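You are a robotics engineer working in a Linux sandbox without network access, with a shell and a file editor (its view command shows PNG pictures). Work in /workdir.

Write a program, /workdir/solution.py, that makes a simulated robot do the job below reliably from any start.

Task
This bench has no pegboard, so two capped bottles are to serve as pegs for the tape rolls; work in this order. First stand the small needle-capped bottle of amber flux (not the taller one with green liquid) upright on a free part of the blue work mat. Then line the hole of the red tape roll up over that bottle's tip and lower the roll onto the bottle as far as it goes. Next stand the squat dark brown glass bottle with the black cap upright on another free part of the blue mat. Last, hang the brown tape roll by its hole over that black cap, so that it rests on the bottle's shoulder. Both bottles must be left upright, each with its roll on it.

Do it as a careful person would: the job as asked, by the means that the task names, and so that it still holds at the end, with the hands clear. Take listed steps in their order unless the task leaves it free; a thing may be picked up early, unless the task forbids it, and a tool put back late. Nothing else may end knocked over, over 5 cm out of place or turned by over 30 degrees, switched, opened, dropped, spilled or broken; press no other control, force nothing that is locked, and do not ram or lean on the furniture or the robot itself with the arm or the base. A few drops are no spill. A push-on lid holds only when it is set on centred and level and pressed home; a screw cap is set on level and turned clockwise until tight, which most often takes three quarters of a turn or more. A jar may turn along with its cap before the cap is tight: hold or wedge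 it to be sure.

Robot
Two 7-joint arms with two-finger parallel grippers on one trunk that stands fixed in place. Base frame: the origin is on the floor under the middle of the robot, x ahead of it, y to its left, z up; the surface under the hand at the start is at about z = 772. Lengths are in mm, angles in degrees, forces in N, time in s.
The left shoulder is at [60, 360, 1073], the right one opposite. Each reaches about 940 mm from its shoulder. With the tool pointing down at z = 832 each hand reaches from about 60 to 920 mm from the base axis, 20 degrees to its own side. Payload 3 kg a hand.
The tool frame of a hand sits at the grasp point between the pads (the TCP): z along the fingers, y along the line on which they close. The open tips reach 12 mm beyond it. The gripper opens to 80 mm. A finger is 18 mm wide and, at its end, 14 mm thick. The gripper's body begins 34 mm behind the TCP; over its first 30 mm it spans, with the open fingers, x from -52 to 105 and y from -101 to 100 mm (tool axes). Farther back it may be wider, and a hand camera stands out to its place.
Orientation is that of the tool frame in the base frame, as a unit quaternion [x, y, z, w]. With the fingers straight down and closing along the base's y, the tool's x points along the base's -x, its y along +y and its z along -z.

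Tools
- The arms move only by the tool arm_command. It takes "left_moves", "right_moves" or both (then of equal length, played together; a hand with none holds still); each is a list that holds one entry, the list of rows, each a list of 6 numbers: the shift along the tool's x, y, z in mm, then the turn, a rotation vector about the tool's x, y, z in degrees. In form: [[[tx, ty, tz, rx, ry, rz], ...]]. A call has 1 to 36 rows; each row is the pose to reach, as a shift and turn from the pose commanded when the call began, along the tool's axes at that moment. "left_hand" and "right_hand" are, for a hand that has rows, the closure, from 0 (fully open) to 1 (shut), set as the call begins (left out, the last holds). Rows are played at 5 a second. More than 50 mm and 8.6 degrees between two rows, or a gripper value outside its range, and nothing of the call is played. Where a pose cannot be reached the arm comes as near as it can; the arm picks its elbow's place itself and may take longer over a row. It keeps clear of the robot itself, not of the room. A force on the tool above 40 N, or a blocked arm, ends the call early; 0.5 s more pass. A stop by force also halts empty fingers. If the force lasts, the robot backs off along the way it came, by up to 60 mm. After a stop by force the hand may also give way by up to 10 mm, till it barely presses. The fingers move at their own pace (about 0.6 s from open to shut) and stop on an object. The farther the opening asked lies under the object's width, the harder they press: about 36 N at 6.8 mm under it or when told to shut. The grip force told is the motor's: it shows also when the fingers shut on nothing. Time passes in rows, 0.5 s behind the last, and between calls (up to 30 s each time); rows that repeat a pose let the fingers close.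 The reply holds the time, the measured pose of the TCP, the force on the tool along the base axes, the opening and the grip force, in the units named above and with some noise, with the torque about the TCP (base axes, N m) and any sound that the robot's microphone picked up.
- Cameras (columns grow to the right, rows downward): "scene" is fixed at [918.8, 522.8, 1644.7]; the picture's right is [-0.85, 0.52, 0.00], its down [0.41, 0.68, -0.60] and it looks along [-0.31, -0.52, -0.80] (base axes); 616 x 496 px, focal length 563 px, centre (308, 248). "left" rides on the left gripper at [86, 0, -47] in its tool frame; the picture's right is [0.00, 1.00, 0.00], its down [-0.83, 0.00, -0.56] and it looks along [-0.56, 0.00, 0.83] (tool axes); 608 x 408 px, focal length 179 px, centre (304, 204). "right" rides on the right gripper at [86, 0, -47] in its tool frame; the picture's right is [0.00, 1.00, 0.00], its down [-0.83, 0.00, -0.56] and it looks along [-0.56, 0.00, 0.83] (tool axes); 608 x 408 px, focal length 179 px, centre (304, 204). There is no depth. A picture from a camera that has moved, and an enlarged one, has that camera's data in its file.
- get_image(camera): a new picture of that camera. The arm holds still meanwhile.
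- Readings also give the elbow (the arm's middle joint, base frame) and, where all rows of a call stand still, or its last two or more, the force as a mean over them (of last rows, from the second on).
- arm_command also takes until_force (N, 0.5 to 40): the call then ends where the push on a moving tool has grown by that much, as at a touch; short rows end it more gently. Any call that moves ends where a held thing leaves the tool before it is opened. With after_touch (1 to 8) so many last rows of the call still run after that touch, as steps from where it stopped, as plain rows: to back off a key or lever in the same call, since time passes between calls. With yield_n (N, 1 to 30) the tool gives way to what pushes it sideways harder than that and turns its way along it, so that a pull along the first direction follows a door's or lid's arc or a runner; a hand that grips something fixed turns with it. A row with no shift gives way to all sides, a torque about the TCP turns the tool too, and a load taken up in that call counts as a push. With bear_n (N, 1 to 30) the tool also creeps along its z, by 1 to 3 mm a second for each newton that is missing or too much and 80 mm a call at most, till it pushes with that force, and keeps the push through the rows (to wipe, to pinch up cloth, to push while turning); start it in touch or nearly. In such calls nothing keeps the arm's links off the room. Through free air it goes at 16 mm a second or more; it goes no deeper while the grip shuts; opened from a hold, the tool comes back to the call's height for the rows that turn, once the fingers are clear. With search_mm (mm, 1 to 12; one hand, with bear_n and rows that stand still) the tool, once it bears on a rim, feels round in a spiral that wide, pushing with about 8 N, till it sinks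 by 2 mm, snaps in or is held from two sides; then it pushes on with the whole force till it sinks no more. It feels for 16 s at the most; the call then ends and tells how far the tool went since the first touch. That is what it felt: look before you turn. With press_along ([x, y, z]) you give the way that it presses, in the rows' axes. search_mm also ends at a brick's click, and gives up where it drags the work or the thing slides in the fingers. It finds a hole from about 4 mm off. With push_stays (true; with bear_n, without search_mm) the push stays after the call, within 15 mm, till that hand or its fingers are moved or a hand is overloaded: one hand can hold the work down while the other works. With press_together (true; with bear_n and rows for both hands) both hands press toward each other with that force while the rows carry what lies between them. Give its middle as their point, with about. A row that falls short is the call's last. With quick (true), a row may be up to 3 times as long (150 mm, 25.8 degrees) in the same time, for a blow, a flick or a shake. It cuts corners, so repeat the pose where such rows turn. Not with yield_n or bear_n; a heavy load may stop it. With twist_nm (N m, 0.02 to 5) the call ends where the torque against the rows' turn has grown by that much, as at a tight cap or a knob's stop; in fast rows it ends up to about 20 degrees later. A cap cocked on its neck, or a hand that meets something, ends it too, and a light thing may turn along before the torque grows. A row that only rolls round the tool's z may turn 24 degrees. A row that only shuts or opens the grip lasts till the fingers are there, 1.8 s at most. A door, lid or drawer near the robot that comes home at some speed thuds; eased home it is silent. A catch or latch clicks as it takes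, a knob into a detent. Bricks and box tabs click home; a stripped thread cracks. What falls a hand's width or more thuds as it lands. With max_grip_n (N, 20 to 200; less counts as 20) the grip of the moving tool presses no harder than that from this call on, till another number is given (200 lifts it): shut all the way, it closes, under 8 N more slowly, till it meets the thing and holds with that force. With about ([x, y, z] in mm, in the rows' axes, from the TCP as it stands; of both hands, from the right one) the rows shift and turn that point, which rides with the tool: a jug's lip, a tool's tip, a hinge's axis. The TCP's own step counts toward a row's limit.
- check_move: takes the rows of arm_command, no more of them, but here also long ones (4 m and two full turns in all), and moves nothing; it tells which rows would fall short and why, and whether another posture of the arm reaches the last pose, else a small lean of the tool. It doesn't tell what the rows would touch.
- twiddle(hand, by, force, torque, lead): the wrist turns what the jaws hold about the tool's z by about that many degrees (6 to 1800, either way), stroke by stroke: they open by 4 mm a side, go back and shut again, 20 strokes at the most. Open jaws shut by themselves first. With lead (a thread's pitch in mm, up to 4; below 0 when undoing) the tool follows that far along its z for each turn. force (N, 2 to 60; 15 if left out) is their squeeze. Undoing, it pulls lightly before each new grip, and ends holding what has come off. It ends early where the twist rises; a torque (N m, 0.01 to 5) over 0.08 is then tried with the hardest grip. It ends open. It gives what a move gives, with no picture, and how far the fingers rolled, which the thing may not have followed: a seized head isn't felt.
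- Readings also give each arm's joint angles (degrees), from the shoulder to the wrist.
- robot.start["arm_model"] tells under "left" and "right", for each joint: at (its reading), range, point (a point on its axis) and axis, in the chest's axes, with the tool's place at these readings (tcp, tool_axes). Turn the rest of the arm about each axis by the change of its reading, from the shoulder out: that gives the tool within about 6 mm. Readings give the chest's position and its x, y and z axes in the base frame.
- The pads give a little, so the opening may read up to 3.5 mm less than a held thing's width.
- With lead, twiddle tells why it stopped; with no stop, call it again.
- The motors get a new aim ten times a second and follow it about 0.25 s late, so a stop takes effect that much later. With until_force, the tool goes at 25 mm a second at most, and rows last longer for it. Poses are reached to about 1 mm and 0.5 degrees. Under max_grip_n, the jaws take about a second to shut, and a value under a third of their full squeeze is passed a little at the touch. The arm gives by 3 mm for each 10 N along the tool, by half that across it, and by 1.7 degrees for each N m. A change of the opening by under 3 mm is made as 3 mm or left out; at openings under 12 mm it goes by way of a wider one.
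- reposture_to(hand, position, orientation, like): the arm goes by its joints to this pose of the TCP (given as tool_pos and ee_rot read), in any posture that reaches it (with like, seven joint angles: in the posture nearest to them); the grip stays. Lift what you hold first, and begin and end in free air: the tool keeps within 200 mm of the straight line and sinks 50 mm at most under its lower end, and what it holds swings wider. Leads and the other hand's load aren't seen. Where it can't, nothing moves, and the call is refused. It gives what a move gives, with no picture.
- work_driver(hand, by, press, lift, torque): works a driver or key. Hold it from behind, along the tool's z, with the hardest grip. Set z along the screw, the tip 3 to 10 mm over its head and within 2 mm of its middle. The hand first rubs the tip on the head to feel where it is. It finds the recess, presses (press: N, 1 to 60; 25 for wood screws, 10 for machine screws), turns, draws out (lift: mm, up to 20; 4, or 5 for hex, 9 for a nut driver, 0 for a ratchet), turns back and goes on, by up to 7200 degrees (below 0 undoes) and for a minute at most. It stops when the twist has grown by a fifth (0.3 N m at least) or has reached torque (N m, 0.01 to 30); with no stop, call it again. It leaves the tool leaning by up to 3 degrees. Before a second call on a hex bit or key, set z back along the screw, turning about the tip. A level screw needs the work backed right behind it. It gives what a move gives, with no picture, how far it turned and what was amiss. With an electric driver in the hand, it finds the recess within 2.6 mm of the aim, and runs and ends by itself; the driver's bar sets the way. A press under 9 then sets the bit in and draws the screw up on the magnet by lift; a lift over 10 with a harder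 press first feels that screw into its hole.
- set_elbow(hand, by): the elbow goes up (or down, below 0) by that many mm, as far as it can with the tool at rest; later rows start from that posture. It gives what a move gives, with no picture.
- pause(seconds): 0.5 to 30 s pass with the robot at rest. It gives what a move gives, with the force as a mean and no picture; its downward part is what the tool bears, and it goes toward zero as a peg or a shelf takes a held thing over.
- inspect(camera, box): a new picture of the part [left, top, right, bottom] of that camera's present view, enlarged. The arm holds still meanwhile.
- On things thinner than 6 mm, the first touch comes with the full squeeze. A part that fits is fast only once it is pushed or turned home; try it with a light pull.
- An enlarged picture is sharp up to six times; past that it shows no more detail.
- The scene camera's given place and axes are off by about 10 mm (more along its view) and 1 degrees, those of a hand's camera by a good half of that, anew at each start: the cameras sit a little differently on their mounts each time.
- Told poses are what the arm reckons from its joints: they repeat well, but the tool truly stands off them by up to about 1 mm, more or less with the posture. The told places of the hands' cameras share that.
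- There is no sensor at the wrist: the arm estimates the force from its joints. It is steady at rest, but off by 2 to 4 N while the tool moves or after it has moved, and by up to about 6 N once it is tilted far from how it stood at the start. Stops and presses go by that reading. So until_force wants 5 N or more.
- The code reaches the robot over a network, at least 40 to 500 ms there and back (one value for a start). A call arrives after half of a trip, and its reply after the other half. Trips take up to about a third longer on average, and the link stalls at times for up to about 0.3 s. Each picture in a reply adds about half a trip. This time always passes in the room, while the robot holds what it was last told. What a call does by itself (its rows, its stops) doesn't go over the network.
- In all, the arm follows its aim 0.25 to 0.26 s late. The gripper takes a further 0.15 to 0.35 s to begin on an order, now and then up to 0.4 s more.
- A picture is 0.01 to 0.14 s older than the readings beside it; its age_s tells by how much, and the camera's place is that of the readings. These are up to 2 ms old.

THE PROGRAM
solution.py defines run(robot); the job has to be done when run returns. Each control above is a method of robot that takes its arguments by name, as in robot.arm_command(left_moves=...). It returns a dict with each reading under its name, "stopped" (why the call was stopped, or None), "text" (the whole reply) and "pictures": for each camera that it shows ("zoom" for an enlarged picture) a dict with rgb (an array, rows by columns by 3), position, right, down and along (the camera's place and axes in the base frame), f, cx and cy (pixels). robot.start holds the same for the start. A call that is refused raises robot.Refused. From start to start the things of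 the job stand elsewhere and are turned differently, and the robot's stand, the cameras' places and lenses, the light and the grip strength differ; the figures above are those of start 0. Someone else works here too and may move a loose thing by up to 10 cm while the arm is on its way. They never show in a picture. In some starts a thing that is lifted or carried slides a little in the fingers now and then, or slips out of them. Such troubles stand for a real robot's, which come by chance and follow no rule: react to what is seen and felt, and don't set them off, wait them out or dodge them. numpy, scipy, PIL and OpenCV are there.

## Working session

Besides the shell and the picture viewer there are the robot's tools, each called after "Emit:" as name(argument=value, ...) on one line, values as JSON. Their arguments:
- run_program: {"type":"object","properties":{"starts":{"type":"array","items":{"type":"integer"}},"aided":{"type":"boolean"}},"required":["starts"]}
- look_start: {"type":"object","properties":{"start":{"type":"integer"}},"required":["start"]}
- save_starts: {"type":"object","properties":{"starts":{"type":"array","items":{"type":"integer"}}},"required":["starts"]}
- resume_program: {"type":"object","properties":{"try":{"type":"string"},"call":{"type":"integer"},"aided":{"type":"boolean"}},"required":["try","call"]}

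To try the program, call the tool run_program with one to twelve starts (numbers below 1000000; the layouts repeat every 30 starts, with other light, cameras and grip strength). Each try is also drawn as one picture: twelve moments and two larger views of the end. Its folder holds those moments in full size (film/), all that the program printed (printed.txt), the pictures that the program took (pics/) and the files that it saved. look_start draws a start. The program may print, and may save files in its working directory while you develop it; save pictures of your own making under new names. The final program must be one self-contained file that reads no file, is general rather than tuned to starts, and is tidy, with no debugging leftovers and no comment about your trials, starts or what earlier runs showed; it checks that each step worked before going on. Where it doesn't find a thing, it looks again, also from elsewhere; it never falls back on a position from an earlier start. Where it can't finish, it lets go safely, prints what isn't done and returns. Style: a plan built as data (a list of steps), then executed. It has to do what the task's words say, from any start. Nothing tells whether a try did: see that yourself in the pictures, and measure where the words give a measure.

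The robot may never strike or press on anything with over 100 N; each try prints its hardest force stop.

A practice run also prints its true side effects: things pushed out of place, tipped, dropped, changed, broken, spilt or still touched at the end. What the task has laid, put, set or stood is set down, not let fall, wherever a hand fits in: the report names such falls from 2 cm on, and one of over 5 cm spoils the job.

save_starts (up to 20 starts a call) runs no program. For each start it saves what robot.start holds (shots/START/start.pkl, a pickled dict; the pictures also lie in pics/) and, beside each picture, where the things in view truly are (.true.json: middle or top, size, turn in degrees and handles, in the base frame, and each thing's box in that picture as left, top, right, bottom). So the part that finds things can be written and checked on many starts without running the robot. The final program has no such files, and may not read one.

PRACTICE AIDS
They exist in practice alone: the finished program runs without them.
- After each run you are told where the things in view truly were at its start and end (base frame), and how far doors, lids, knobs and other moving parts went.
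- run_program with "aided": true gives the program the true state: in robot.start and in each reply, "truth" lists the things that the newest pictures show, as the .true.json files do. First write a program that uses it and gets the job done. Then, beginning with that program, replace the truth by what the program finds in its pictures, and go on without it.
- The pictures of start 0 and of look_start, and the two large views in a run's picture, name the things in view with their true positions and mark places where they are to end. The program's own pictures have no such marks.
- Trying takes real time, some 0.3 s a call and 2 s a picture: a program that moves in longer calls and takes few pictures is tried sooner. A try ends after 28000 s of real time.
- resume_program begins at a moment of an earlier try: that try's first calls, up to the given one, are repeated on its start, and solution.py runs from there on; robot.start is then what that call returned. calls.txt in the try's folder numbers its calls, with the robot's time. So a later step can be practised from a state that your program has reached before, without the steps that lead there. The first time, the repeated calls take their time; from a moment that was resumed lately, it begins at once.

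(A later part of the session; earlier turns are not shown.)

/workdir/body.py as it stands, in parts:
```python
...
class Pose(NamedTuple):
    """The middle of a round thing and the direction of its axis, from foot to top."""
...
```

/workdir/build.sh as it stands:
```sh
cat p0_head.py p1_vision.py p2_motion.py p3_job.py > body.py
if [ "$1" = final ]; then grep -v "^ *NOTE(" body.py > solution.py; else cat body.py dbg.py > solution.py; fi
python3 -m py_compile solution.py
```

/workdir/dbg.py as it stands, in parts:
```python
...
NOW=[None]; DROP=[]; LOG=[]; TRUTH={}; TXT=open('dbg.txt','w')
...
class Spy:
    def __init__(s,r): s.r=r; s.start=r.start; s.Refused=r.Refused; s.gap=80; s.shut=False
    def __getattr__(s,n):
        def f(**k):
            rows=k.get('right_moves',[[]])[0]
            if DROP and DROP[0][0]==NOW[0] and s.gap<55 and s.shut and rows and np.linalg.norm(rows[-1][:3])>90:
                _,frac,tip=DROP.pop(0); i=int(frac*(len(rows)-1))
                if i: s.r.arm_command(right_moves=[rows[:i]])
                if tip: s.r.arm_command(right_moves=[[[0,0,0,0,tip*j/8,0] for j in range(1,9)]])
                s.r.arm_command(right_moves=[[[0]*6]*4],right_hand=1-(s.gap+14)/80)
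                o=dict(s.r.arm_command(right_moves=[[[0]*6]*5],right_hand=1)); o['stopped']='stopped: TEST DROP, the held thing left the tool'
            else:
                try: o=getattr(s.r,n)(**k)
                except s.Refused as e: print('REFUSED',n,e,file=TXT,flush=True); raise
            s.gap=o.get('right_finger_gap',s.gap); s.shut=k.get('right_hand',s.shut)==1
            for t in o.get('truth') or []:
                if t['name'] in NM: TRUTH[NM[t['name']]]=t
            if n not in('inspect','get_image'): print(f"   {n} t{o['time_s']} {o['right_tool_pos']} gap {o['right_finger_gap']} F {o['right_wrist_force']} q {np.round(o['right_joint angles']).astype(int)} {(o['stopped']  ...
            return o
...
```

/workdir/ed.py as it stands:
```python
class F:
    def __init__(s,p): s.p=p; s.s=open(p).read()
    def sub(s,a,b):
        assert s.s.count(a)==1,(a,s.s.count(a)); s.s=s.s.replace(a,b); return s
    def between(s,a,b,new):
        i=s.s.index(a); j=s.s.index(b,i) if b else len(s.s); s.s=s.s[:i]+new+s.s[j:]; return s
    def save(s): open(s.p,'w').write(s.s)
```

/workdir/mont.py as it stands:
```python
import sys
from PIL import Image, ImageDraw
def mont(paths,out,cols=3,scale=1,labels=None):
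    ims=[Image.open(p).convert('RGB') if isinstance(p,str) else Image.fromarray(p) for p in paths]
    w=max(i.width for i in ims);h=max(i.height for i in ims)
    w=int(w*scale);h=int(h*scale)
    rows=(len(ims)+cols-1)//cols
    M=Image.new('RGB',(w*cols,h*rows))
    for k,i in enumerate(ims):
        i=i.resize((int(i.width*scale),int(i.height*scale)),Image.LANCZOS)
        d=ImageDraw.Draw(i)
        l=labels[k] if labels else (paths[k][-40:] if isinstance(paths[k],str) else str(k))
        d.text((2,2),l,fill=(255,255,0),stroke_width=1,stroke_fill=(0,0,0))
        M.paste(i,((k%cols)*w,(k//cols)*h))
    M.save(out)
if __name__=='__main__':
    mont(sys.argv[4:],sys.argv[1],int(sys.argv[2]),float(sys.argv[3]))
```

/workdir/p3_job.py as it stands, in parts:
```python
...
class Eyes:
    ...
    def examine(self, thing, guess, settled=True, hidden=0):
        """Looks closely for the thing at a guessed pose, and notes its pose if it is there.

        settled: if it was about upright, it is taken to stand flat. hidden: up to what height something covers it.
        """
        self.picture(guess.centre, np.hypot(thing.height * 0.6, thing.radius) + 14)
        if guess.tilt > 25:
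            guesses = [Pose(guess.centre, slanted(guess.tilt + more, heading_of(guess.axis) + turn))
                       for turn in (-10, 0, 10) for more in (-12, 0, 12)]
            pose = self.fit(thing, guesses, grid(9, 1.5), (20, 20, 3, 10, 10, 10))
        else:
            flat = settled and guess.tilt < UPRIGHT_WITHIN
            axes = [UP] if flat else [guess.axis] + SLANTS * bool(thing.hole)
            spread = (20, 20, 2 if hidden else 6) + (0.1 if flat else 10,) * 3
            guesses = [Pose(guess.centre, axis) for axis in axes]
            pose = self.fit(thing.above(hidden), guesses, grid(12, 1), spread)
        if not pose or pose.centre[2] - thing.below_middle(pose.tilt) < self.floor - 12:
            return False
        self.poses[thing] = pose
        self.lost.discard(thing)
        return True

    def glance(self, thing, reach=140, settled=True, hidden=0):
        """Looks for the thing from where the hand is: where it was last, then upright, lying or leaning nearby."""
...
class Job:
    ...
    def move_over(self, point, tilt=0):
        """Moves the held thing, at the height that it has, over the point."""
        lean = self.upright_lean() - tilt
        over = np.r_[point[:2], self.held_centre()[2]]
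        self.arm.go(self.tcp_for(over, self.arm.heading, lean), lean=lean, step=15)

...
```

View /workdir/v/a.png

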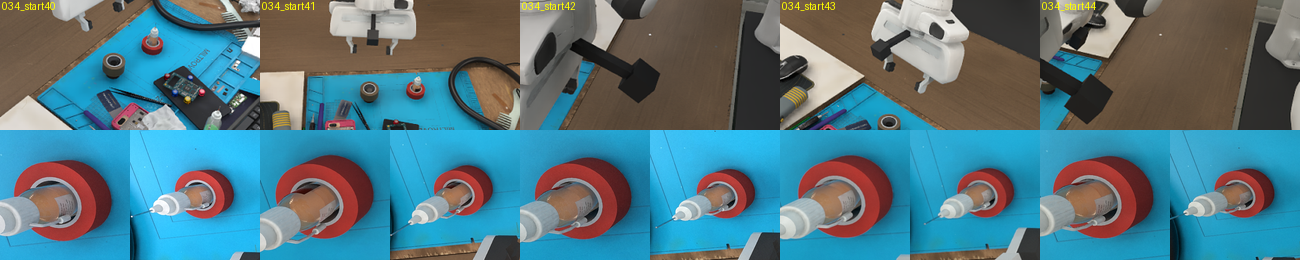

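Emit:
run_program(starts=[5045,7306,91217,250008,60,601,9002,333333])

```text
start 5045: the program ran to its end; ended at 210 s after 119 calls; force stops 0; side effects: none; picture: runs/035_start5045/film.png
truly, at the start (base frame, mm): flux bottle middle [882.0, -40.0, 786.0], turned -115.0 degrees; silicone work mat middle [700.0, 150.0, 763.0], turned -90.0 degrees; double sided tape roll middle [427.0, 202.0, 769.0], turned 80.0 degrees; primer bottle middle [410.0, -150.0, 775.0], turned -90.0 degrees; heat tape roll middle [376.0, 2.0, 772.0], turned 80.0 degrees; bottle cap middle [410.0, -150.0, 790.0], turned -90.0 degrees; computer mouse middle [655.0, -227.0, 792.0], turned 4.0 degrees; right mouse button middle [680.0, -213.0, 797.0], slid to -0.0 (shut 0.0, open 1.0); left mouse button middle [682.0, -239.0, 797.0], slid to -0.0 (shut 0.0, open 1.0); magnet pin middle [722.0, 147.0, 776.0], turned -86.0 degrees; magnet pin middle [761.0, 175.0, 776.0], turned -86.0 degrees; hot air hose middle [652.0, 410.0, 787.0]; phone mainboard middle [761.0, 148.0, 776.0], turned -86.0 degrees; glue remover middle [754.0, -124.0, 788.0], turned 9.0 degrees; magnet pin middle [759.0, 121.0, 776.0], turned -86.0 degrees; tweezer leg middle [713.0, 74.0, 767.0], turned to -0.0 degrees (shut 0.0, open 5.0)
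truly, at the end (base frame, mm): flux bottle middle [639.0, 212.0, 787.0], turned -139.0 degrees; silicone work mat middle [700.0, 150.0, 763.0], turned -90.0 degrees; double sided tape roll middle [638.0, 211.0, 772.0], turned 99.0 degrees; primer bottle middle [636.0, 89.0, 778.0], turned -39.0 degrees; heat tape roll middle [636.0, 89.0, 794.0], turned 99.0 degrees; bottle cap middle [636.0, 89.0, 793.0], turned -39.0 degrees; needle cap middle [637.0, 210.0, 814.0], turned -139.0 degrees; opening card middle [680.0, 16.0, 764.0], turned -20.0 degrees; tweezer leg middle [713.0, 74.0, 767.0], turned to -0.0 degrees (shut 0.0, open 5.0); tweezers middle [709.0, 68.0, 767.0], turned -159.0 degrees; magnet pin middle [722.0, 147.0, 776.0], turned -86.0 degrees; magnet pin middle [759.0, 121.0, 776.0], turned -86.0 degrees; phone mainboard middle [761.0, 148.0, 776.0], turned -86.0 degrees; magnet pin middle [761.0, 175.0, 776.0], turned -86.0 degrees; magnet pin middle [788.0, 123.0, 776.0], turned -86.0 degrees; wiping tissue middle [788.0, 43.0, 775.0], its own corners [[762.0, 86.0, 776.0], [748.0, 22.0, 772.0], [810.0, -2.0, 772.0], [832.0, 63.0, 769.0]], 86% lying open
truly, parts that move: right mouse button slides from 0 (shut) to 1 (open) mm: -0 at the start, -0 to -0 on the way, -0 at the end; left mouse button slides from 0 (shut) to 1 (open) mm: -0 at the start, -0 to -0 on the way, -0 at the end; tweezer leg turns from 0 (shut) to 5 (open) degrees: -0 at the start, -0 to -0 on the way, -0 at the end; remover rod turns from 0 (shut) to 360 (open) degrees: 0 at the start, 0 to 0 on the way, 0 at the end; pgdn key slides from 0 (shut) to 2 (open) mm: -0 at the start, -0 to -0 on the way, -0 at the end; pgup key slides from 0 (shut) to 2 (open) mm: -0 at the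 start, -0 to -0 on the way, -0 at the end; right key slides from 0 (shut) to 2 (open) mm: -0 at the start, -0 to -0 on the way, -0 at the end; rshift key slides from 0 (shut) to 2 (open) mm: -0 at the start, -0 to -0 on the way, -0 at the end

start 7306: the program ran to its end; ended at 270 s after 134 calls; force stops 0; side effects: none; picture: runs/035_start7306/film.png
truly, at the start (base frame, mm): flux bottle middle [882.0, -40.0, 786.0], turned -115.0 degrees; silicone work mat middle [700.0, 150.0, 763.0], turned -90.0 degrees; double sided tape roll middle [362.0, 54.0, 769.0], turned 178.0 degrees; primer bottle middle [410.0, -150.0, 775.0], turned -90.0 degrees; heat tape roll middle [489.0, -67.0, 772.0], turned -94.0 degrees; magnet pin middle [722.0, 147.0, 776.0], turned -86.0 degrees; hot air hose middle [653.0, 409.0, 787.0]; right mouse button middle [680.0, -213.0, 797.0], slid to -0.0 (shut 0.0, open 1.0); left mouse button middle [682.0, -239.0, 797.0], slid to -0.0 (shut 0.0, open 1.0); computer mouse middle [655.0, -227.0, 792.0], turned 4.0 degrees; magnet pin middle [761.0, 175.0, 776.0], turned -86.0 degrees; tweezer leg middle [713.0, 74.0, 767.0], turned to -0.0 degrees (shut 0.0, open 5.0); phone mainboard middle [761.0, 148.0, 776.0], turned -86.0 degrees; tweezers middle [709.0, 67.0, 767.0], turned -159.0 degrees; magnet pin middle [759.0, 121.0, 776.0], turned -86.0 degrees; opening card middle [680.0, 16.0, 764.0], turned -20.0 degrees
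truly, at the end (base frame, mm): flux bottle middle [640.0, 212.0, 787.0], turned -141.0 degrees; silicone work mat middle [700.0, 150.0, 763.0], turned -90.0 degrees; double sided tape roll middle [639.0, 210.0, 772.0], turned -54.0 degrees; primer bottle middle [634.0, 88.0, 778.0], turned -40.0 degrees; heat tape roll middle [634.0, 88.0, 794.0], turned -60.0 degrees; bottle cap middle [634.0, 88.0, 793.0], turned -40.0 degrees; needle cap middle [637.0, 210.0, 814.0], turned -141.0 degrees; opening card middle [680.0, 16.0, 764.0], turned -20.0 degrees; tweezer leg middle [713.0, 74.0, 767.0], turned to -0.0 degrees (shut 0.0, open 5.0); tweezers middle [709.0, 67.0, 767.0], turned -159.0 degrees; magnet pin middle [722.0, 147.0, 776.0], turned -86.0 degrees; magnet pin middle [759.0, 121.0, 776.0], turned -86.0 degrees; phone mainboard middle [761.0, 148.0, 776.0], turned -86.0 degrees; magnet pin middle [761.0, 175.0, 776.0], turned -86.0 degrees; magnet pin middle [788.0, 123.0, 776.0], turned -86.0 degrees; wiping tissue middle [788.0, 43.0, 775.0], its own corners [[762.0, 86.0, 776.0], [748.0, 22.0, 772.0], [810.0, -3.0, 772.0], [832.0, 62.0, 769.0]], 86% lying open
truly, parts that move: right mouse button slides from 0 (shut) to 1 (open) mm: -0 at the start, -0 to -0 on the way, -0 at the end; left mouse button slides from 0 (shut) to 1 (open) mm: -0 at the start, -0 to -0 on the way, -0 at the end; tweezer leg turns from 0 (shut) to 5 (open) degrees: -0 at the start, -0 to -0 on the way, -0 at the end; remover rod turns from 0 (shut) to 360 (open) degrees: 0 at the start, 0 to 0 on the way, 0 at the end; pgdn key slides from 0 (shut) to 2 (open) mm: -0 at the start, -0 to -0 on the way, -0 at the end; pgup key slides from 0 (shut) to 2 (open) mm: -0 at the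 start, -0 to -0 on the way, -0 at the end; right key slides from 0 (shut) to 2 (open) mm: -0 at the start, -0 to -0 on the way, -0 at the end; rshift key slides from 0 (shut) to 2 (open) mm: -0 at the start, -0 to -0 on the way, -0 at the end
hang the red roll on the flux bottle: stopped in row 6 (right hand): the held thing left the tool; the commanded pose is now the measured one

start 91217: the program ran to its end; ended at 204 s after 116 calls; force stops 0; side effects: none; picture: runs/035_start91217/film.png
truly, at the start (base frame, mm): flux bottle middle [882.0, -40.0, 786.0], turned -115.0 degrees; silicone work mat middle [700.0, 150.0, 763.0], turned -90.0 degrees; double sided tape roll middle [384.0, 65.0, 769.0], turned 67.0 degrees; primer bottle middle [410.0, -150.0, 775.0], turned -90.0 degrees; heat tape roll middle [293.0, -29.0, 772.0], turned 153.0 degrees; scroll wheel middle [679.0, -226.0, 800.0], turned to 0.0 degrees (shut 0.0, open 360.0); computer mouse middle [655.0, -227.0, 792.0], turned 4.0 degrees; left mouse button middle [682.0, -239.0, 797.0], slid to -0.0 (shut 0.0, open 1.0); right mouse button middle [680.0, -213.0, 797.0], slid to -0.0 (shut 0.0, open 1.0); magnet pin middle [722.0, 147.0, 776.0], turned -86.0 degrees; magnet pin middle [761.0, 175.0, 776.0], turned -86.0 degrees; phone mainboard middle [761.0, 148.0, 776.0], turned -86.0 degrees; hot air hose middle [653.0, 409.0, 787.0]; magnet pin middle [759.0, 121.0, 776.0], turned -86.0 degrees; magnet pin middle [799.0, 159.0, 776.0], turned -86.0 degrees; bottle cap middle [410.0, -150.0, 790.0], turned -90.0 degrees
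truly, at the end (base frame, mm): flux bottle middle [640.0, 213.0, 787.0], turned -123.0 degrees; silicone work mat middle [700.0, 150.0, 763.0], turned -90.0 degrees; double sided tape roll middle [639.0, 211.0, 772.0], turned 144.0 degrees; primer bottle middle [632.0, 88.0, 778.0], turned -38.0 degrees; heat tape roll middle [632.0, 88.0, 794.0], turned 166.0 degrees; bottle cap middle [632.0, 88.0, 793.0], turned -38.0 degrees; needle cap middle [638.0, 210.0, 814.0], turned -123.0 degrees; opening card middle [680.0, 16.0, 764.0], turned -20.0 degrees; tweezer leg middle [713.0, 74.0, 767.0], turned to -0.0 degrees (shut 0.0, open 5.0); tweezers middle [709.0, 67.0, 767.0], turned -159.0 degrees; magnet pin middle [722.0, 147.0, 776.0], turned -86.0 degrees; magnet pin middle [759.0, 121.0, 776.0], turned -86.0 degrees; phone mainboard middle [761.0, 148.0, 776.0], turned -86.0 degrees; magnet pin middle [761.0, 175.0, 776.0], turned -86.0 degrees; magnet pin middle [788.0, 123.0, 776.0], turned -86.0 degrees; wiping tissue middle [788.0, 43.0, 775.0], its own corners [[762.0, 86.0, 776.0], [748.0, 22.0, 772.0], [810.0, -3.0, 772.0], [832.0, 62.0, 769.0]], 86% lying open
truly, parts that move: scroll wheel turns from 0 (shut) to 360 (open) degrees: 0 at the start, 0 to 0 on the way, 0 at the end; left mouse button slides from 0 (shut) to 1 (open) mm: -0 at the start, -0 to -0 on the way, -0 at the end; right mouse button slides from 0 (shut) to 1 (open) mm: -0 at the start, -0 to -0 on the way, -0 at the end; tweezer leg turns from 0 (shut) to 5 (open) degrees: -0 at the start, -0 to -0 on the way, -0 at the end; remover rod turns from 0 (shut) to 360 (open) degrees: 0 at the start, 0 to 0 on the way, 0 at the end; pgdn key slides from 0 (shut) to 2 (open) mm: -0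 at the start, -0 to -0 on the way, -0 at the end; pgup key slides from 0 (shut) to 2 (open) mm: -0 at the start, -0 to -0 on the way, -0 at the end; right key slides from 0 (shut) to 2 (open) mm: -0 at the start, -0 to -0 on the way, -0 at the end

start 250008: the program ran to its end; ended at 219 s after 124 calls; force stops 0; side effects: none; picture: runs/035_start250008/film.png
truly, at the start (base frame, mm): flux bottle middle [882.0, -40.0, 786.0], turned -115.0 degrees; silicone work mat middle [700.0, 150.0, 763.0], turned -90.0 degrees; double sided tape roll middle [360.0, 159.0, 769.0], turned -63.0 degrees; primer bottle middle [410.0, -150.0, 775.0], turned -90.0 degrees; heat tape roll middle [381.0, 21.0, 772.0], turned -72.0 degrees; bottle cap middle [410.0, -150.0, 790.0], turned -90.0 degrees; computer mouse middle [655.0, -227.0, 792.0], turned 4.0 degrees; right mouse button middle [680.0, -213.0, 797.0], slid to -0.0 (shut 0.0, open 1.0); left mouse button middle [682.0, -239.0, 797.0], slid to -0.0 (shut 0.0, open 1.0); magnet pin middle [722.0, 147.0, 776.0], turned -86.0 degrees; hot air hose middle [653.0, 409.0, 787.0]; glue remover middle [754.0, -124.0, 788.0], turned 9.0 degrees; magnet pin middle [761.0, 175.0, 776.0], turned -86.0 degrees; tweezer leg middle [713.0, 74.0, 767.0], turned to -0.0 degrees (shut 0.0, open 5.0); phone mainboard middle [761.0, 148.0, 776.0], turned -86.0 degrees; tweezers middle [709.0, 67.0, 767.0], turned -159.0 degrees
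truly, at the end (base frame, mm): flux bottle middle [640.0, 209.0, 787.0], turned -134.0 degrees; silicone work mat middle [700.0, 150.0, 763.0], turned -90.0 degrees; double sided tape roll middle [639.0, 207.0, 772.0], turned -39.0 degrees; primer bottle middle [625.0, 81.0, 778.0], turned -41.0 degrees; heat tape roll middle [625.0, 81.0, 794.0], turned -52.0 degrees; bottle cap middle [625.0, 81.0, 793.0], turned -41.0 degrees; needle cap middle [638.0, 206.0, 814.0], turned -134.0 degrees; opening card middle [680.0, 16.0, 764.0], turned -20.0 degrees; tweezer leg middle [713.0, 74.0, 767.0], turned to -0.0 degrees (shut 0.0, open 5.0); tweezers middle [709.0, 67.0, 767.0], turned -159.0 degrees; magnet pin middle [722.0, 147.0, 776.0], turned -86.0 degrees; magnet pin middle [759.0, 121.0, 776.0], turned -86.0 degrees; phone mainboard middle [761.0, 148.0, 776.0], turned -86.0 degrees; magnet pin middle [761.0, 175.0, 776.0], turned -86.0 degrees; toothbrush middle [746.0, -41.0, 772.0], turned -4.0 degrees; magnet pin middle [788.0, 123.0, 776.0], turned -86.0 degrees
truly, parts that move: right mouse button slides from 0 (shut) to 1 (open) mm: -0 at the start, -0 to -0 on the way, -0 at the end; left mouse button slides from 0 (shut) to 1 (open) mm: -0 at the start, -0 to -0 on the way, -0 at the end; tweezer leg turns from 0 (shut) to 5 (open) degrees: -0 at the start, -0 to -0 on the way, -0 at the end; remover rod turns from 0 (shut) to 360 (open) degrees: 0 at the start, 0 to 0 on the way, 0 at the end; pgdn key slides from 0 (shut) to 2 (open) mm: -0 at the start, -0 to -0 on the way, -0 at the end; pgup key slides from 0 (shut) to 2 (open) mm: -0 at the start, -0 to -0 on the way, -0 at the end; right key slides from 0 (shut) to 2 (open) mm: -0 at the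 start, -0 to -0 on the way, -0 at the end; rshift key slides from 0 (shut) to 2 (open) mm: -0 at the start, -0 to -0 on the way, -0 at the end
hang the brown roll on the brown bottle: stopped in row 2 (right hand): the held thing left the tool; the commanded pose is now the measured one

start 60: the program ran to its end; ended at 371 s after 216 calls; force stops 0; side effects: tape tipped; picture: runs/035_start60/film.png
truly, at the start (base frame, mm): flux bottle middle [882.0, 10.0, 786.0], turned -115.0 degrees; silicone work mat middle [700.0, 200.0, 763.0], turned -90.0 degrees; double sided tape roll middle [401.0, 240.0, 769.0], turned 140.0 degrees; primer bottle middle [410.0, -100.0, 775.0], turned -90.0 degrees; heat tape roll middle [452.0, 72.0, 772.0], turned 85.0 degrees; left mouse button middle [682.0, -189.0, 797.0], slid to -0.0 (shut 0.0, open 1.0); right mouse button middle [680.0, -163.0, 797.0], slid to -0.0 (shut 0.0, open 1.0); computer mouse middle [655.0, -177.0, 792.0], turned 4.0 degrees; mouse pad middle [748.0, -204.0, 774.0], turned -89.0 degrees; phone back cover middle [803.0, -177.0, 781.0], turned -94.0 degrees; iron cord middle [821.0, -347.0, 785.0]; glue remover middle [754.0, -74.0, 788.0], turned 9.0 degrees; solder mask syringe middle [860.0, -268.0, 784.0], turned 28.0 degrees; bottle cap middle [912.0, -337.0, 832.0], turned -130.0 degrees; magnet pin middle [722.0, 197.0, 776.0], turned -86.0 degrees; iron temperature knob middle [926.0, -258.0, 817.0], turned to 135.0 degrees (shut 0.0, open 270.0)
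truly, at the end (base frame, mm): flux bottle middle [620.0, 257.0, 787.0], turned -163.0 degrees; silicone work mat middle [700.0, 200.0, 763.0], turned -90.0 degrees; double sided tape roll middle [619.0, 257.0, 772.0], turned 137.0 degrees; primer bottle middle [624.0, 136.0, 778.0], turned -57.0 degrees; heat tape roll middle [624.0, 136.0, 794.0], turned 40.0 degrees; bottle cap middle [624.0, 136.0, 793.0], turned -57.0 degrees; needle cap middle [617.0, 256.0, 814.0], turned -163.0 degrees; opening card middle [680.0, 66.0, 764.0], turned -20.0 degrees; tweezer leg middle [713.0, 124.0, 767.0], turned to -0.0 degrees (shut 0.0, open 5.0); tweezers middle [709.0, 117.0, 767.0], turned -159.0 degrees; magnet pin middle [722.0, 197.0, 776.0], turned -86.0 degrees; magnet pin middle [759.0, 171.0, 776.0], turned -86.0 degrees; phone mainboard middle [761.0, 198.0, 776.0], turned -86.0 degrees; magnet pin middle [761.0, 225.0, 776.0], turned -86.0 degrees; magnet pin middle [788.0, 173.0, 776.0], turned -86.0 degrees; toothbrush middle [745.0, 9.0, 772.0], turned -4.0 degrees
truly, parts that move: left mouse button slides from 0 (shut) to 1 (open) mm: -0 at the start, -0 to -0 on the way, -0 at the end; right mouse button slides from 0 (shut) to 1 (open) mm: -0 at the start, -0 to -0 on the way, -0 at the end; iron temperature knob turns from 0 (shut) to 270 (open) degrees: 135 at the start, 135 to 135 on the way, 135 at the end; tweezer leg turns from 0 (shut) to 5 (open) degrees: -0 at the start, -0 to -0 on the way, -0 at the end; scroll wheel turns from 0 (shut) to 360 (open) degrees: 0 at the start, 0 to 0 on the way, 0 at the end; remover rod turns from 0 (shut) to 360 (open) degrees: 0 at the start, 0 to 0 on the way, 0 at the end; pgdn key slides from 0 (shut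) to 2 (open) mm: -0 at the start, -0 to -0 on the way, -0 at the end; pgup key slides from 0 (shut) to 2 (open) mm: -0 at the start, -0 to -0 on the way, -0 at the end
hang the brown roll on the brown bottle: stopped in row 5 (right hand): the held thing left the tool; the commanded pose is now the measured one
hang the brown roll on the brown bottle: the hand cannot bring the brown roll there as it is held

start 601: the program ran to its end; ended at 219 s after 120 calls; force stops 0; side effects: none; picture: runs/035_start601/film.png
truly, at the start (base frame, mm): flux bottle middle [882.0, 10.0, 786.0], turned -115.0 degrees; silicone work mat middle [700.0, 200.0, 763.0], turned -90.0 degrees; double sided tape roll middle [476.0, 156.0, 769.0], turned -12.0 degrees; primer bottle middle [410.0, -100.0, 775.0], turned -90.0 degrees; heat tape roll middle [306.0, 78.0, 772.0], turned -28.0 degrees; hot air hose middle [653.0, 459.0, 787.0]; wide tooth comb middle [708.0, 487.0, 764.0], turned -33.0 degrees; magnet pin middle [722.0, 197.0, 776.0], turned -86.0 degrees; right mouse button middle [680.0, -163.0, 797.0], slid to -0.0 (shut 0.0, open 1.0); left mouse button middle [682.0, -189.0, 797.0], slid to -0.0 (shut 0.0, open 1.0); magnet pin middle [761.0, 225.0, 776.0], turned -86.0 degrees; computer mouse middle [655.0, -177.0, 792.0], turned 4.0 degrees; cord loop middle [699.0, 540.0, 765.0]; air knob middle [850.0, 463.0, 844.0], turned to 135.0 degrees (shut 0.0, open 270.0); tissue wad middle [735.0, 540.0, 776.0]; black cable offcut middle [551.0, 577.0, 762.0]
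truly, at the end (base frame, mm): flux bottle middle [624.0, 260.0, 787.0], turned -141.0 degrees; silicone work mat middle [700.0, 200.0, 763.0], turned -90.0 degrees; double sided tape roll middle [622.0, 259.0, 772.0], turned 64.0 degrees; primer bottle middle [637.0, 136.0, 778.0], turned -56.0 degrees; heat tape roll middle [636.0, 136.0, 795.0], turned -18.0 degrees; bottle cap middle [637.0, 136.0, 793.0], turned -56.0 degrees; needle cap middle [621.0, 258.0, 814.0], turned -141.0 degrees; opening card middle [680.0, 66.0, 764.0], turned -20.0 degrees; tweezer leg middle [713.0, 124.0, 767.0], turned to -0.0 degrees (shut 0.0, open 5.0); tweezers middle [709.0, 117.0, 767.0], turned -159.0 degrees; magnet pin middle [722.0, 197.0, 776.0], turned -86.0 degrees; magnet pin middle [759.0, 171.0, 776.0], turned -86.0 degrees; phone mainboard middle [761.0, 198.0, 776.0], turned -86.0 degrees; magnet pin middle [761.0, 225.0, 776.0], turned -86.0 degrees; magnet pin middle [788.0, 173.0, 776.0], turned -86.0 degrees; wiping tissue middle [788.0, 93.0, 775.0], its own corners [[762.0, 136.0, 776.0], [748.0, 72.0, 772.0], [810.0, 47.0, 772.0], [832.0, 112.0, 769.0]], 86% lying open
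truly, parts that move: right mouse button slides from 0 (shut) to 1 (open) mm: -0 at the start, -0 to -0 on the way, -0 at the end; left mouse button slides from 0 (shut) to 1 (open) mm: -0 at the start, -0 to -0 on the way, -0 at the end; air knob turns from 0 (shut) to 270 (open) degrees: 135 at the start, 135 to 135 on the way, 135 at the end; remover rod turns from 0 (shut) to 360 (open) degrees: 0 at the start, 0 to 0 on the way, 0 at the end; tweezer leg turns from 0 (shut) to 5 (open) degrees: -0 at the start, -0 to -0 on the way, -0 at the end; scroll wheel turns from 0 (shut) to 360 (open) degrees: 0 at the start, 0 to 0 on the way, 0 at the end; pgdn key slides from 0 (shut) to 2 (open) mm: -0 at the start, -0 to -0 on the way, -0 at the end; pgup key slides from 0 (shut) to 2 (open) mm: -0 at the start, -0 to -0 on the way, -0 at the end

start 9002: the program ran to its end; ended at 331 s after 170 calls; force stops 0; side effects: none; picture: runs/035_start9002/film.png
truly, at the start (base frame, mm): flux bottle middle [882.0, -90.0, 786.0], turned -115.0 degrees; silicone work mat middle [700.0, 100.0, 763.0], turned -90.0 degrees; double sided tape roll middle [310.0, -26.0, 769.0], turned 101.0 degrees; primer bottle middle [410.0, -200.0, 775.0], turned -90.0 degrees; heat tape roll middle [498.0, -93.0, 772.0], turned 58.0 degrees; left mouse button middle [682.0, -289.0, 797.0], slid to -0.0 (shut 0.0, open 1.0); right mouse button middle [680.0, -263.0, 797.0], slid to -0.0 (shut 0.0, open 1.0); computer mouse middle [655.0, -277.0, 792.0], turned 4.0 degrees; mouse pad middle [748.0, -304.0, 774.0], turned -89.0 degrees; glue remover middle [754.0, -174.0, 788.0], turned 9.0 degrees; bottle cap middle [410.0, -200.0, 790.0], turned -90.0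 degrees; phone back cover middle [803.0, -277.0, 781.0], turned -94.0 degrees; magnet pin middle [722.0, 97.0, 776.0], turned -86.0 degrees; magnet pin middle [761.0, 125.0, 776.0], turned -86.0 degrees; tweezer leg middle [713.0, 24.0, 767.0], turned to -0.0 degrees (shut 0.0, open 5.0); precision screwdriver middle [740.0, -109.0, 772.0], turned -4.0 degrees
truly, at the end (base frame, mm): flux bottle middle [637.0, 168.0, 787.0], turned -160.0 degrees; silicone work mat middle [700.0, 100.0, 763.0], turned -90.0 degrees; double sided tape roll middle [635.0, 168.0, 772.0], turned -162.0 degrees; primer bottle middle [634.0, 39.0, 778.0], turned -65.0 degrees; heat tape roll middle [634.0, 39.0, 795.0], turned 95.0 degrees; bottle cap middle [634.0, 39.0, 793.0], turned -65.0 degrees; needle cap middle [634.0, 167.0, 814.0], turned -160.0 degrees; opening card middle [680.0, -34.0, 764.0], turned -20.0 degrees; tweezer leg middle [713.0, 24.0, 767.0], turned to -0.0 degrees (shut 0.0, open 5.0); tweezers middle [709.0, 17.0, 767.0], turned -159.0 degrees; magnet pin middle [722.0, 97.0, 776.0], turned -86.0 degrees; magnet pin middle [759.0, 71.0, 776.0], turned -86.0 degrees; phone mainboard middle [761.0, 98.0, 776.0], turned -86.0 degrees; magnet pin middle [761.0, 125.0, 776.0], turned -86.0 degrees; magnet pin middle [788.0, 73.0, 776.0], turned -86.0 degrees; wiping tissue middle [788.0, -7.0, 775.0], its own corners [[762.0, 36.0, 776.0], [748.0, -28.0, 772.0], [810.0, -53.0, 772.0], [832.0, 12.0, 769.0]], 86% lying open
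truly, parts that move: left mouse button slides from 0 (shut) to 1 (open) mm: -0 at the start, -0 to -0 on the way, -0 at the end; right mouse button slides from 0 (shut) to 1 (open) mm: -0 at the start, -0 to -0 on the way, -0 at the end; tweezer leg turns from 0 (shut) to 5 (open) degrees: -0 at the start, -0 to -0 on the way, -0 at the end; remover rod turns from 0 (shut) to 360 (open) degrees: 0 at the start, 0 to 0 on the way, 0 at the end; pgdn key slides from 0 (shut) to 2 (open) mm: -0 at the start, -0 to -0 on the way, -0 at the end; pgup key slides from 0 (shut) to 2 (open) mm: -0 at the start, -0 to -0 on the way, -0 at the end; right key slides from 0 (shut) to 2 (open) mm: -0 at the start, -0 to -0 on the way, -0 at the end; rshift key slides from 0 (shut) to 2 (open) mm: -0 at the start, -0 to -0 on the way, -0 at the end

start 333333: the program ran to its end; ended at 221 s after 119 calls; force stops 0; side effects: none; picture: runs/035_start333333/film.png
truly, at the start (base frame, mm): flux bottle middle [882.0, -40.0, 786.0], turned -115.0 degrees; silicone work mat middle [700.0, 150.0, 763.0], turned -90.0 degrees; double sided tape roll middle [456.0, 74.0, 769.0], turned 98.0 degrees; primer bottle middle [410.0, -150.0, 775.0], turned -90.0 degrees; heat tape roll middle [458.0, -51.0, 772.0], turned 45.0 degrees; magnet pin middle [722.0, 147.0, 776.0], turned -86.0 degrees; magnet pin middle [761.0, 175.0, 776.0], turned -86.0 degrees; phone mainboard middle [761.0, 148.0, 776.0], turned -86.0 degrees; magnet pin middle [759.0, 121.0, 776.0], turned -86.0 degrees; needle cap middle [864.0, 77.0, 837.0], turned -90.0 degrees; magnet pin middle [788.0, 123.0, 776.0], turned -86.0 degrees; magnet pin middle [799.0, 159.0, 776.0], turned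 -86.0 degrees; scroll wheel middle [679.0, -226.0, 800.0], turned to 0.0 degrees (shut 0.0, open 360.0); tweezer leg middle [713.0, 74.0, 767.0], turned to -0.0 degrees (shut 0.0, open 5.0); tweezers middle [709.0, 67.0, 767.0], turned -159.0 degrees; board holder plate middle [787.0, 143.0, 769.0], turned -105.0 degrees
truly, at the end (base frame, mm): flux bottle middle [639.0, 213.0, 787.0], turned -135.0 degrees; silicone work mat middle [700.0, 150.0, 763.0], turned -90.0 degrees; double sided tape roll middle [638.0, 211.0, 772.0], turned 164.0 degrees; primer bottle middle [624.0, 84.0, 778.0], turned -38.0 degrees; heat tape roll middle [624.0, 84.0, 794.0], turned 65.0 degrees; bottle cap middle [624.0, 84.0, 793.0], turned -38.0 degrees; needle cap middle [636.0, 210.0, 814.0], turned -135.0 degrees; opening card middle [680.0, 16.0, 764.0], turned -20.0 degrees; tweezer leg middle [713.0, 74.0, 767.0], turned to -0.0 degrees (shut 0.0, open 5.0); tweezers middle [709.0, 67.0, 767.0], turned -159.0 degrees; magnet pin middle [722.0, 147.0, 776.0], turned -86.0 degrees; magnet pin middle [759.0, 121.0, 776.0], turned -86.0 degrees; phone mainboard middle [761.0, 148.0, 776.0], turned -86.0 degrees; magnet pin middle [761.0, 175.0, 776.0], turned -86.0 degrees; magnet pin middle [788.0, 123.0, 776.0], turned -86.0 degrees; toothbrush middle [746.0, -41.0, 772.0], turned -4.0 degrees
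truly, parts that move: scroll wheel turns from 0 (shut) to 360 (open) degrees: 0 at the start, 0 to 0 on the way, 0 at the end; tweezer leg turns from 0 (shut) to 5 (open) degrees: -0 at the start, -0 to -0 on the way, -0 at the end; left mouse button slides from 0 (shut) to 1 (open) mm: -0 at the start, -0 to -0 on the way, -0 at the end; right mouse button slides from 0 (shut) to 1 (open) mm: -0 at the start, -0 to -0 on the way, -0 at the end; remover rod turns from 0 (shut) to 360 (open) degrees: 0 at the start, 0 to 0 on the way, 0 at the end; pgdn key slides from 0 (shut) to 2 (open) mm: -0 at the start, -0 to -0 on the way, -0 at the end; pgup key slides from 0 (shut) to 2 (open) mm: -0 at the start, -0 to -0 on the way, -0 at the end; right key slides from 0 (shut) to 2 (open) mm: -0 at the start, -0 to -0 on the way, -0 at the end
```

```bash
cd /workdir
python3 - <<'E'
import glob,os
from PIL import Image
import numpy as np
from mont import mont
ps=sorted(glob.glob('runs/035_start60/pics/*.png')); ps=[p for p in ps if not os.path.basename(p).startswith('000')]
print(len(ps)); sel=ps[-30:]
mont([np.asarray(Image.open(p).convert('RGB')) for p in sel],'v/a.png',6,0.36,[os.path.basename(p)[:3] for p in sel])
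E
```

```text
60
```

View /workdir/v/a.png

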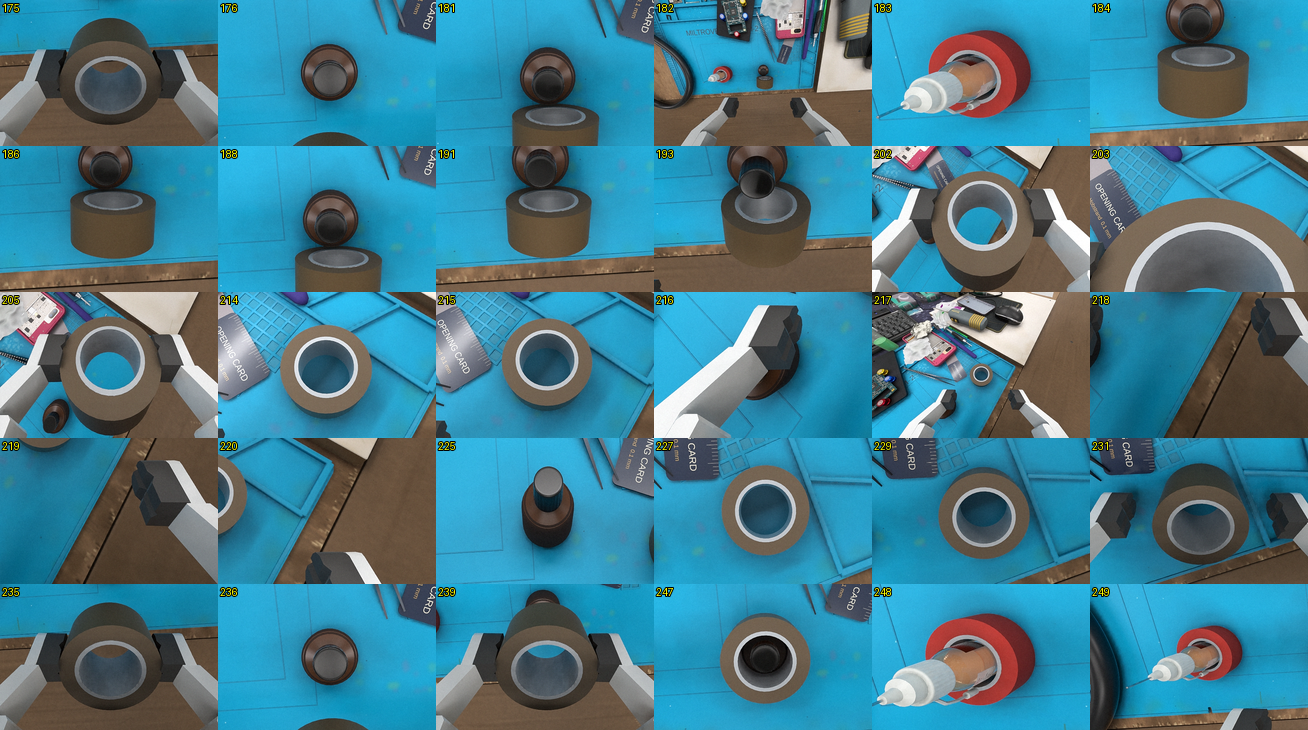

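```bash
cd /workdir && cp p3_job.py p3_v6.py && python3 - <<'E'
from ed import F
f=F('p3_job.py')
f.sub('''        settled: if it was about upright, it is taken to stand flat. hidden: up to what height something covers it.
        """''','''        settled: if it was about upright, it is taken to stand flat. hidden: up to what height something covers it.
        A roll looks the same from both sides; if it has tumbled onto its rim, its top faces the way that it went.
        """''')
f.sub('''            return False
        self.poses[thing] = pose
''','''            return False
        last = self.poses[thing]
        if thing.hole and last.tilt < 45 and pose.tilt > 65 and pose.axis[:2] @ (pose.centre - last.centre)[:2] < 0:
            pose = Pose(pose.centre, -pose.axis)
        self.poses[thing] = pose
''')
f.save()
f=F('dbg.py')
f.sub('''            if DROP and DROP[0][0]==NOW[0] and s.gap<55 and s.shut and rows and np.linalg.norm(rows[-1][:3])>90:
''','''            on=DROP and DROP[0][0]==NOW[0] and s.gap<55 and s.shut and rows
            if on and len(DROP[0])==2 and 35<np.linalg.norm(rows[-1][:3])<55 and abs(Rotation.from_quat(s.q).apply(rows[-1][:3])[2])<4:
                _,frac=DROP.pop(0); r=np.array(rows[-1])*[1,1,1,0,0,0]
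                s.r.arm_command(right_moves=[[(r*frac*a).tolist() for a in(.5,1,1)]])
                s.r.arm_command(right_moves=[[[0]*6]*4],right_hand=1-(s.gap+14)/80)
                s.r.arm_command(right_moves=[[(r*(1-frac)*.6).tolist()]])
                o=dict(s.r.arm_command(right_moves=[[[0]*6]*5],right_hand=1)); o['stopped']='stopped: TEST DROP, the held thing left the tool'
            elif on and len(DROP[0])==3 and np.linalg.norm(rows[-1][:3])>90:
''')
f.sub('''            s.gap=o.get(''','''            s.q=o.get('right_ee_rot',s.q); s.gap=o.get(''')
f.sub('s.gap=80; s.shut=False','s.gap=80; s.shut=False; s.q=[0,1,0,0]')
f.save()
E
sh build.sh && echo '{"0":[["brown roll",0.45]],"1":[["brown roll",0.6]],"2":[["red roll",0.55]],"3":[["red roll",0.7]]}' > drops.json
```

```text
(no output)
```

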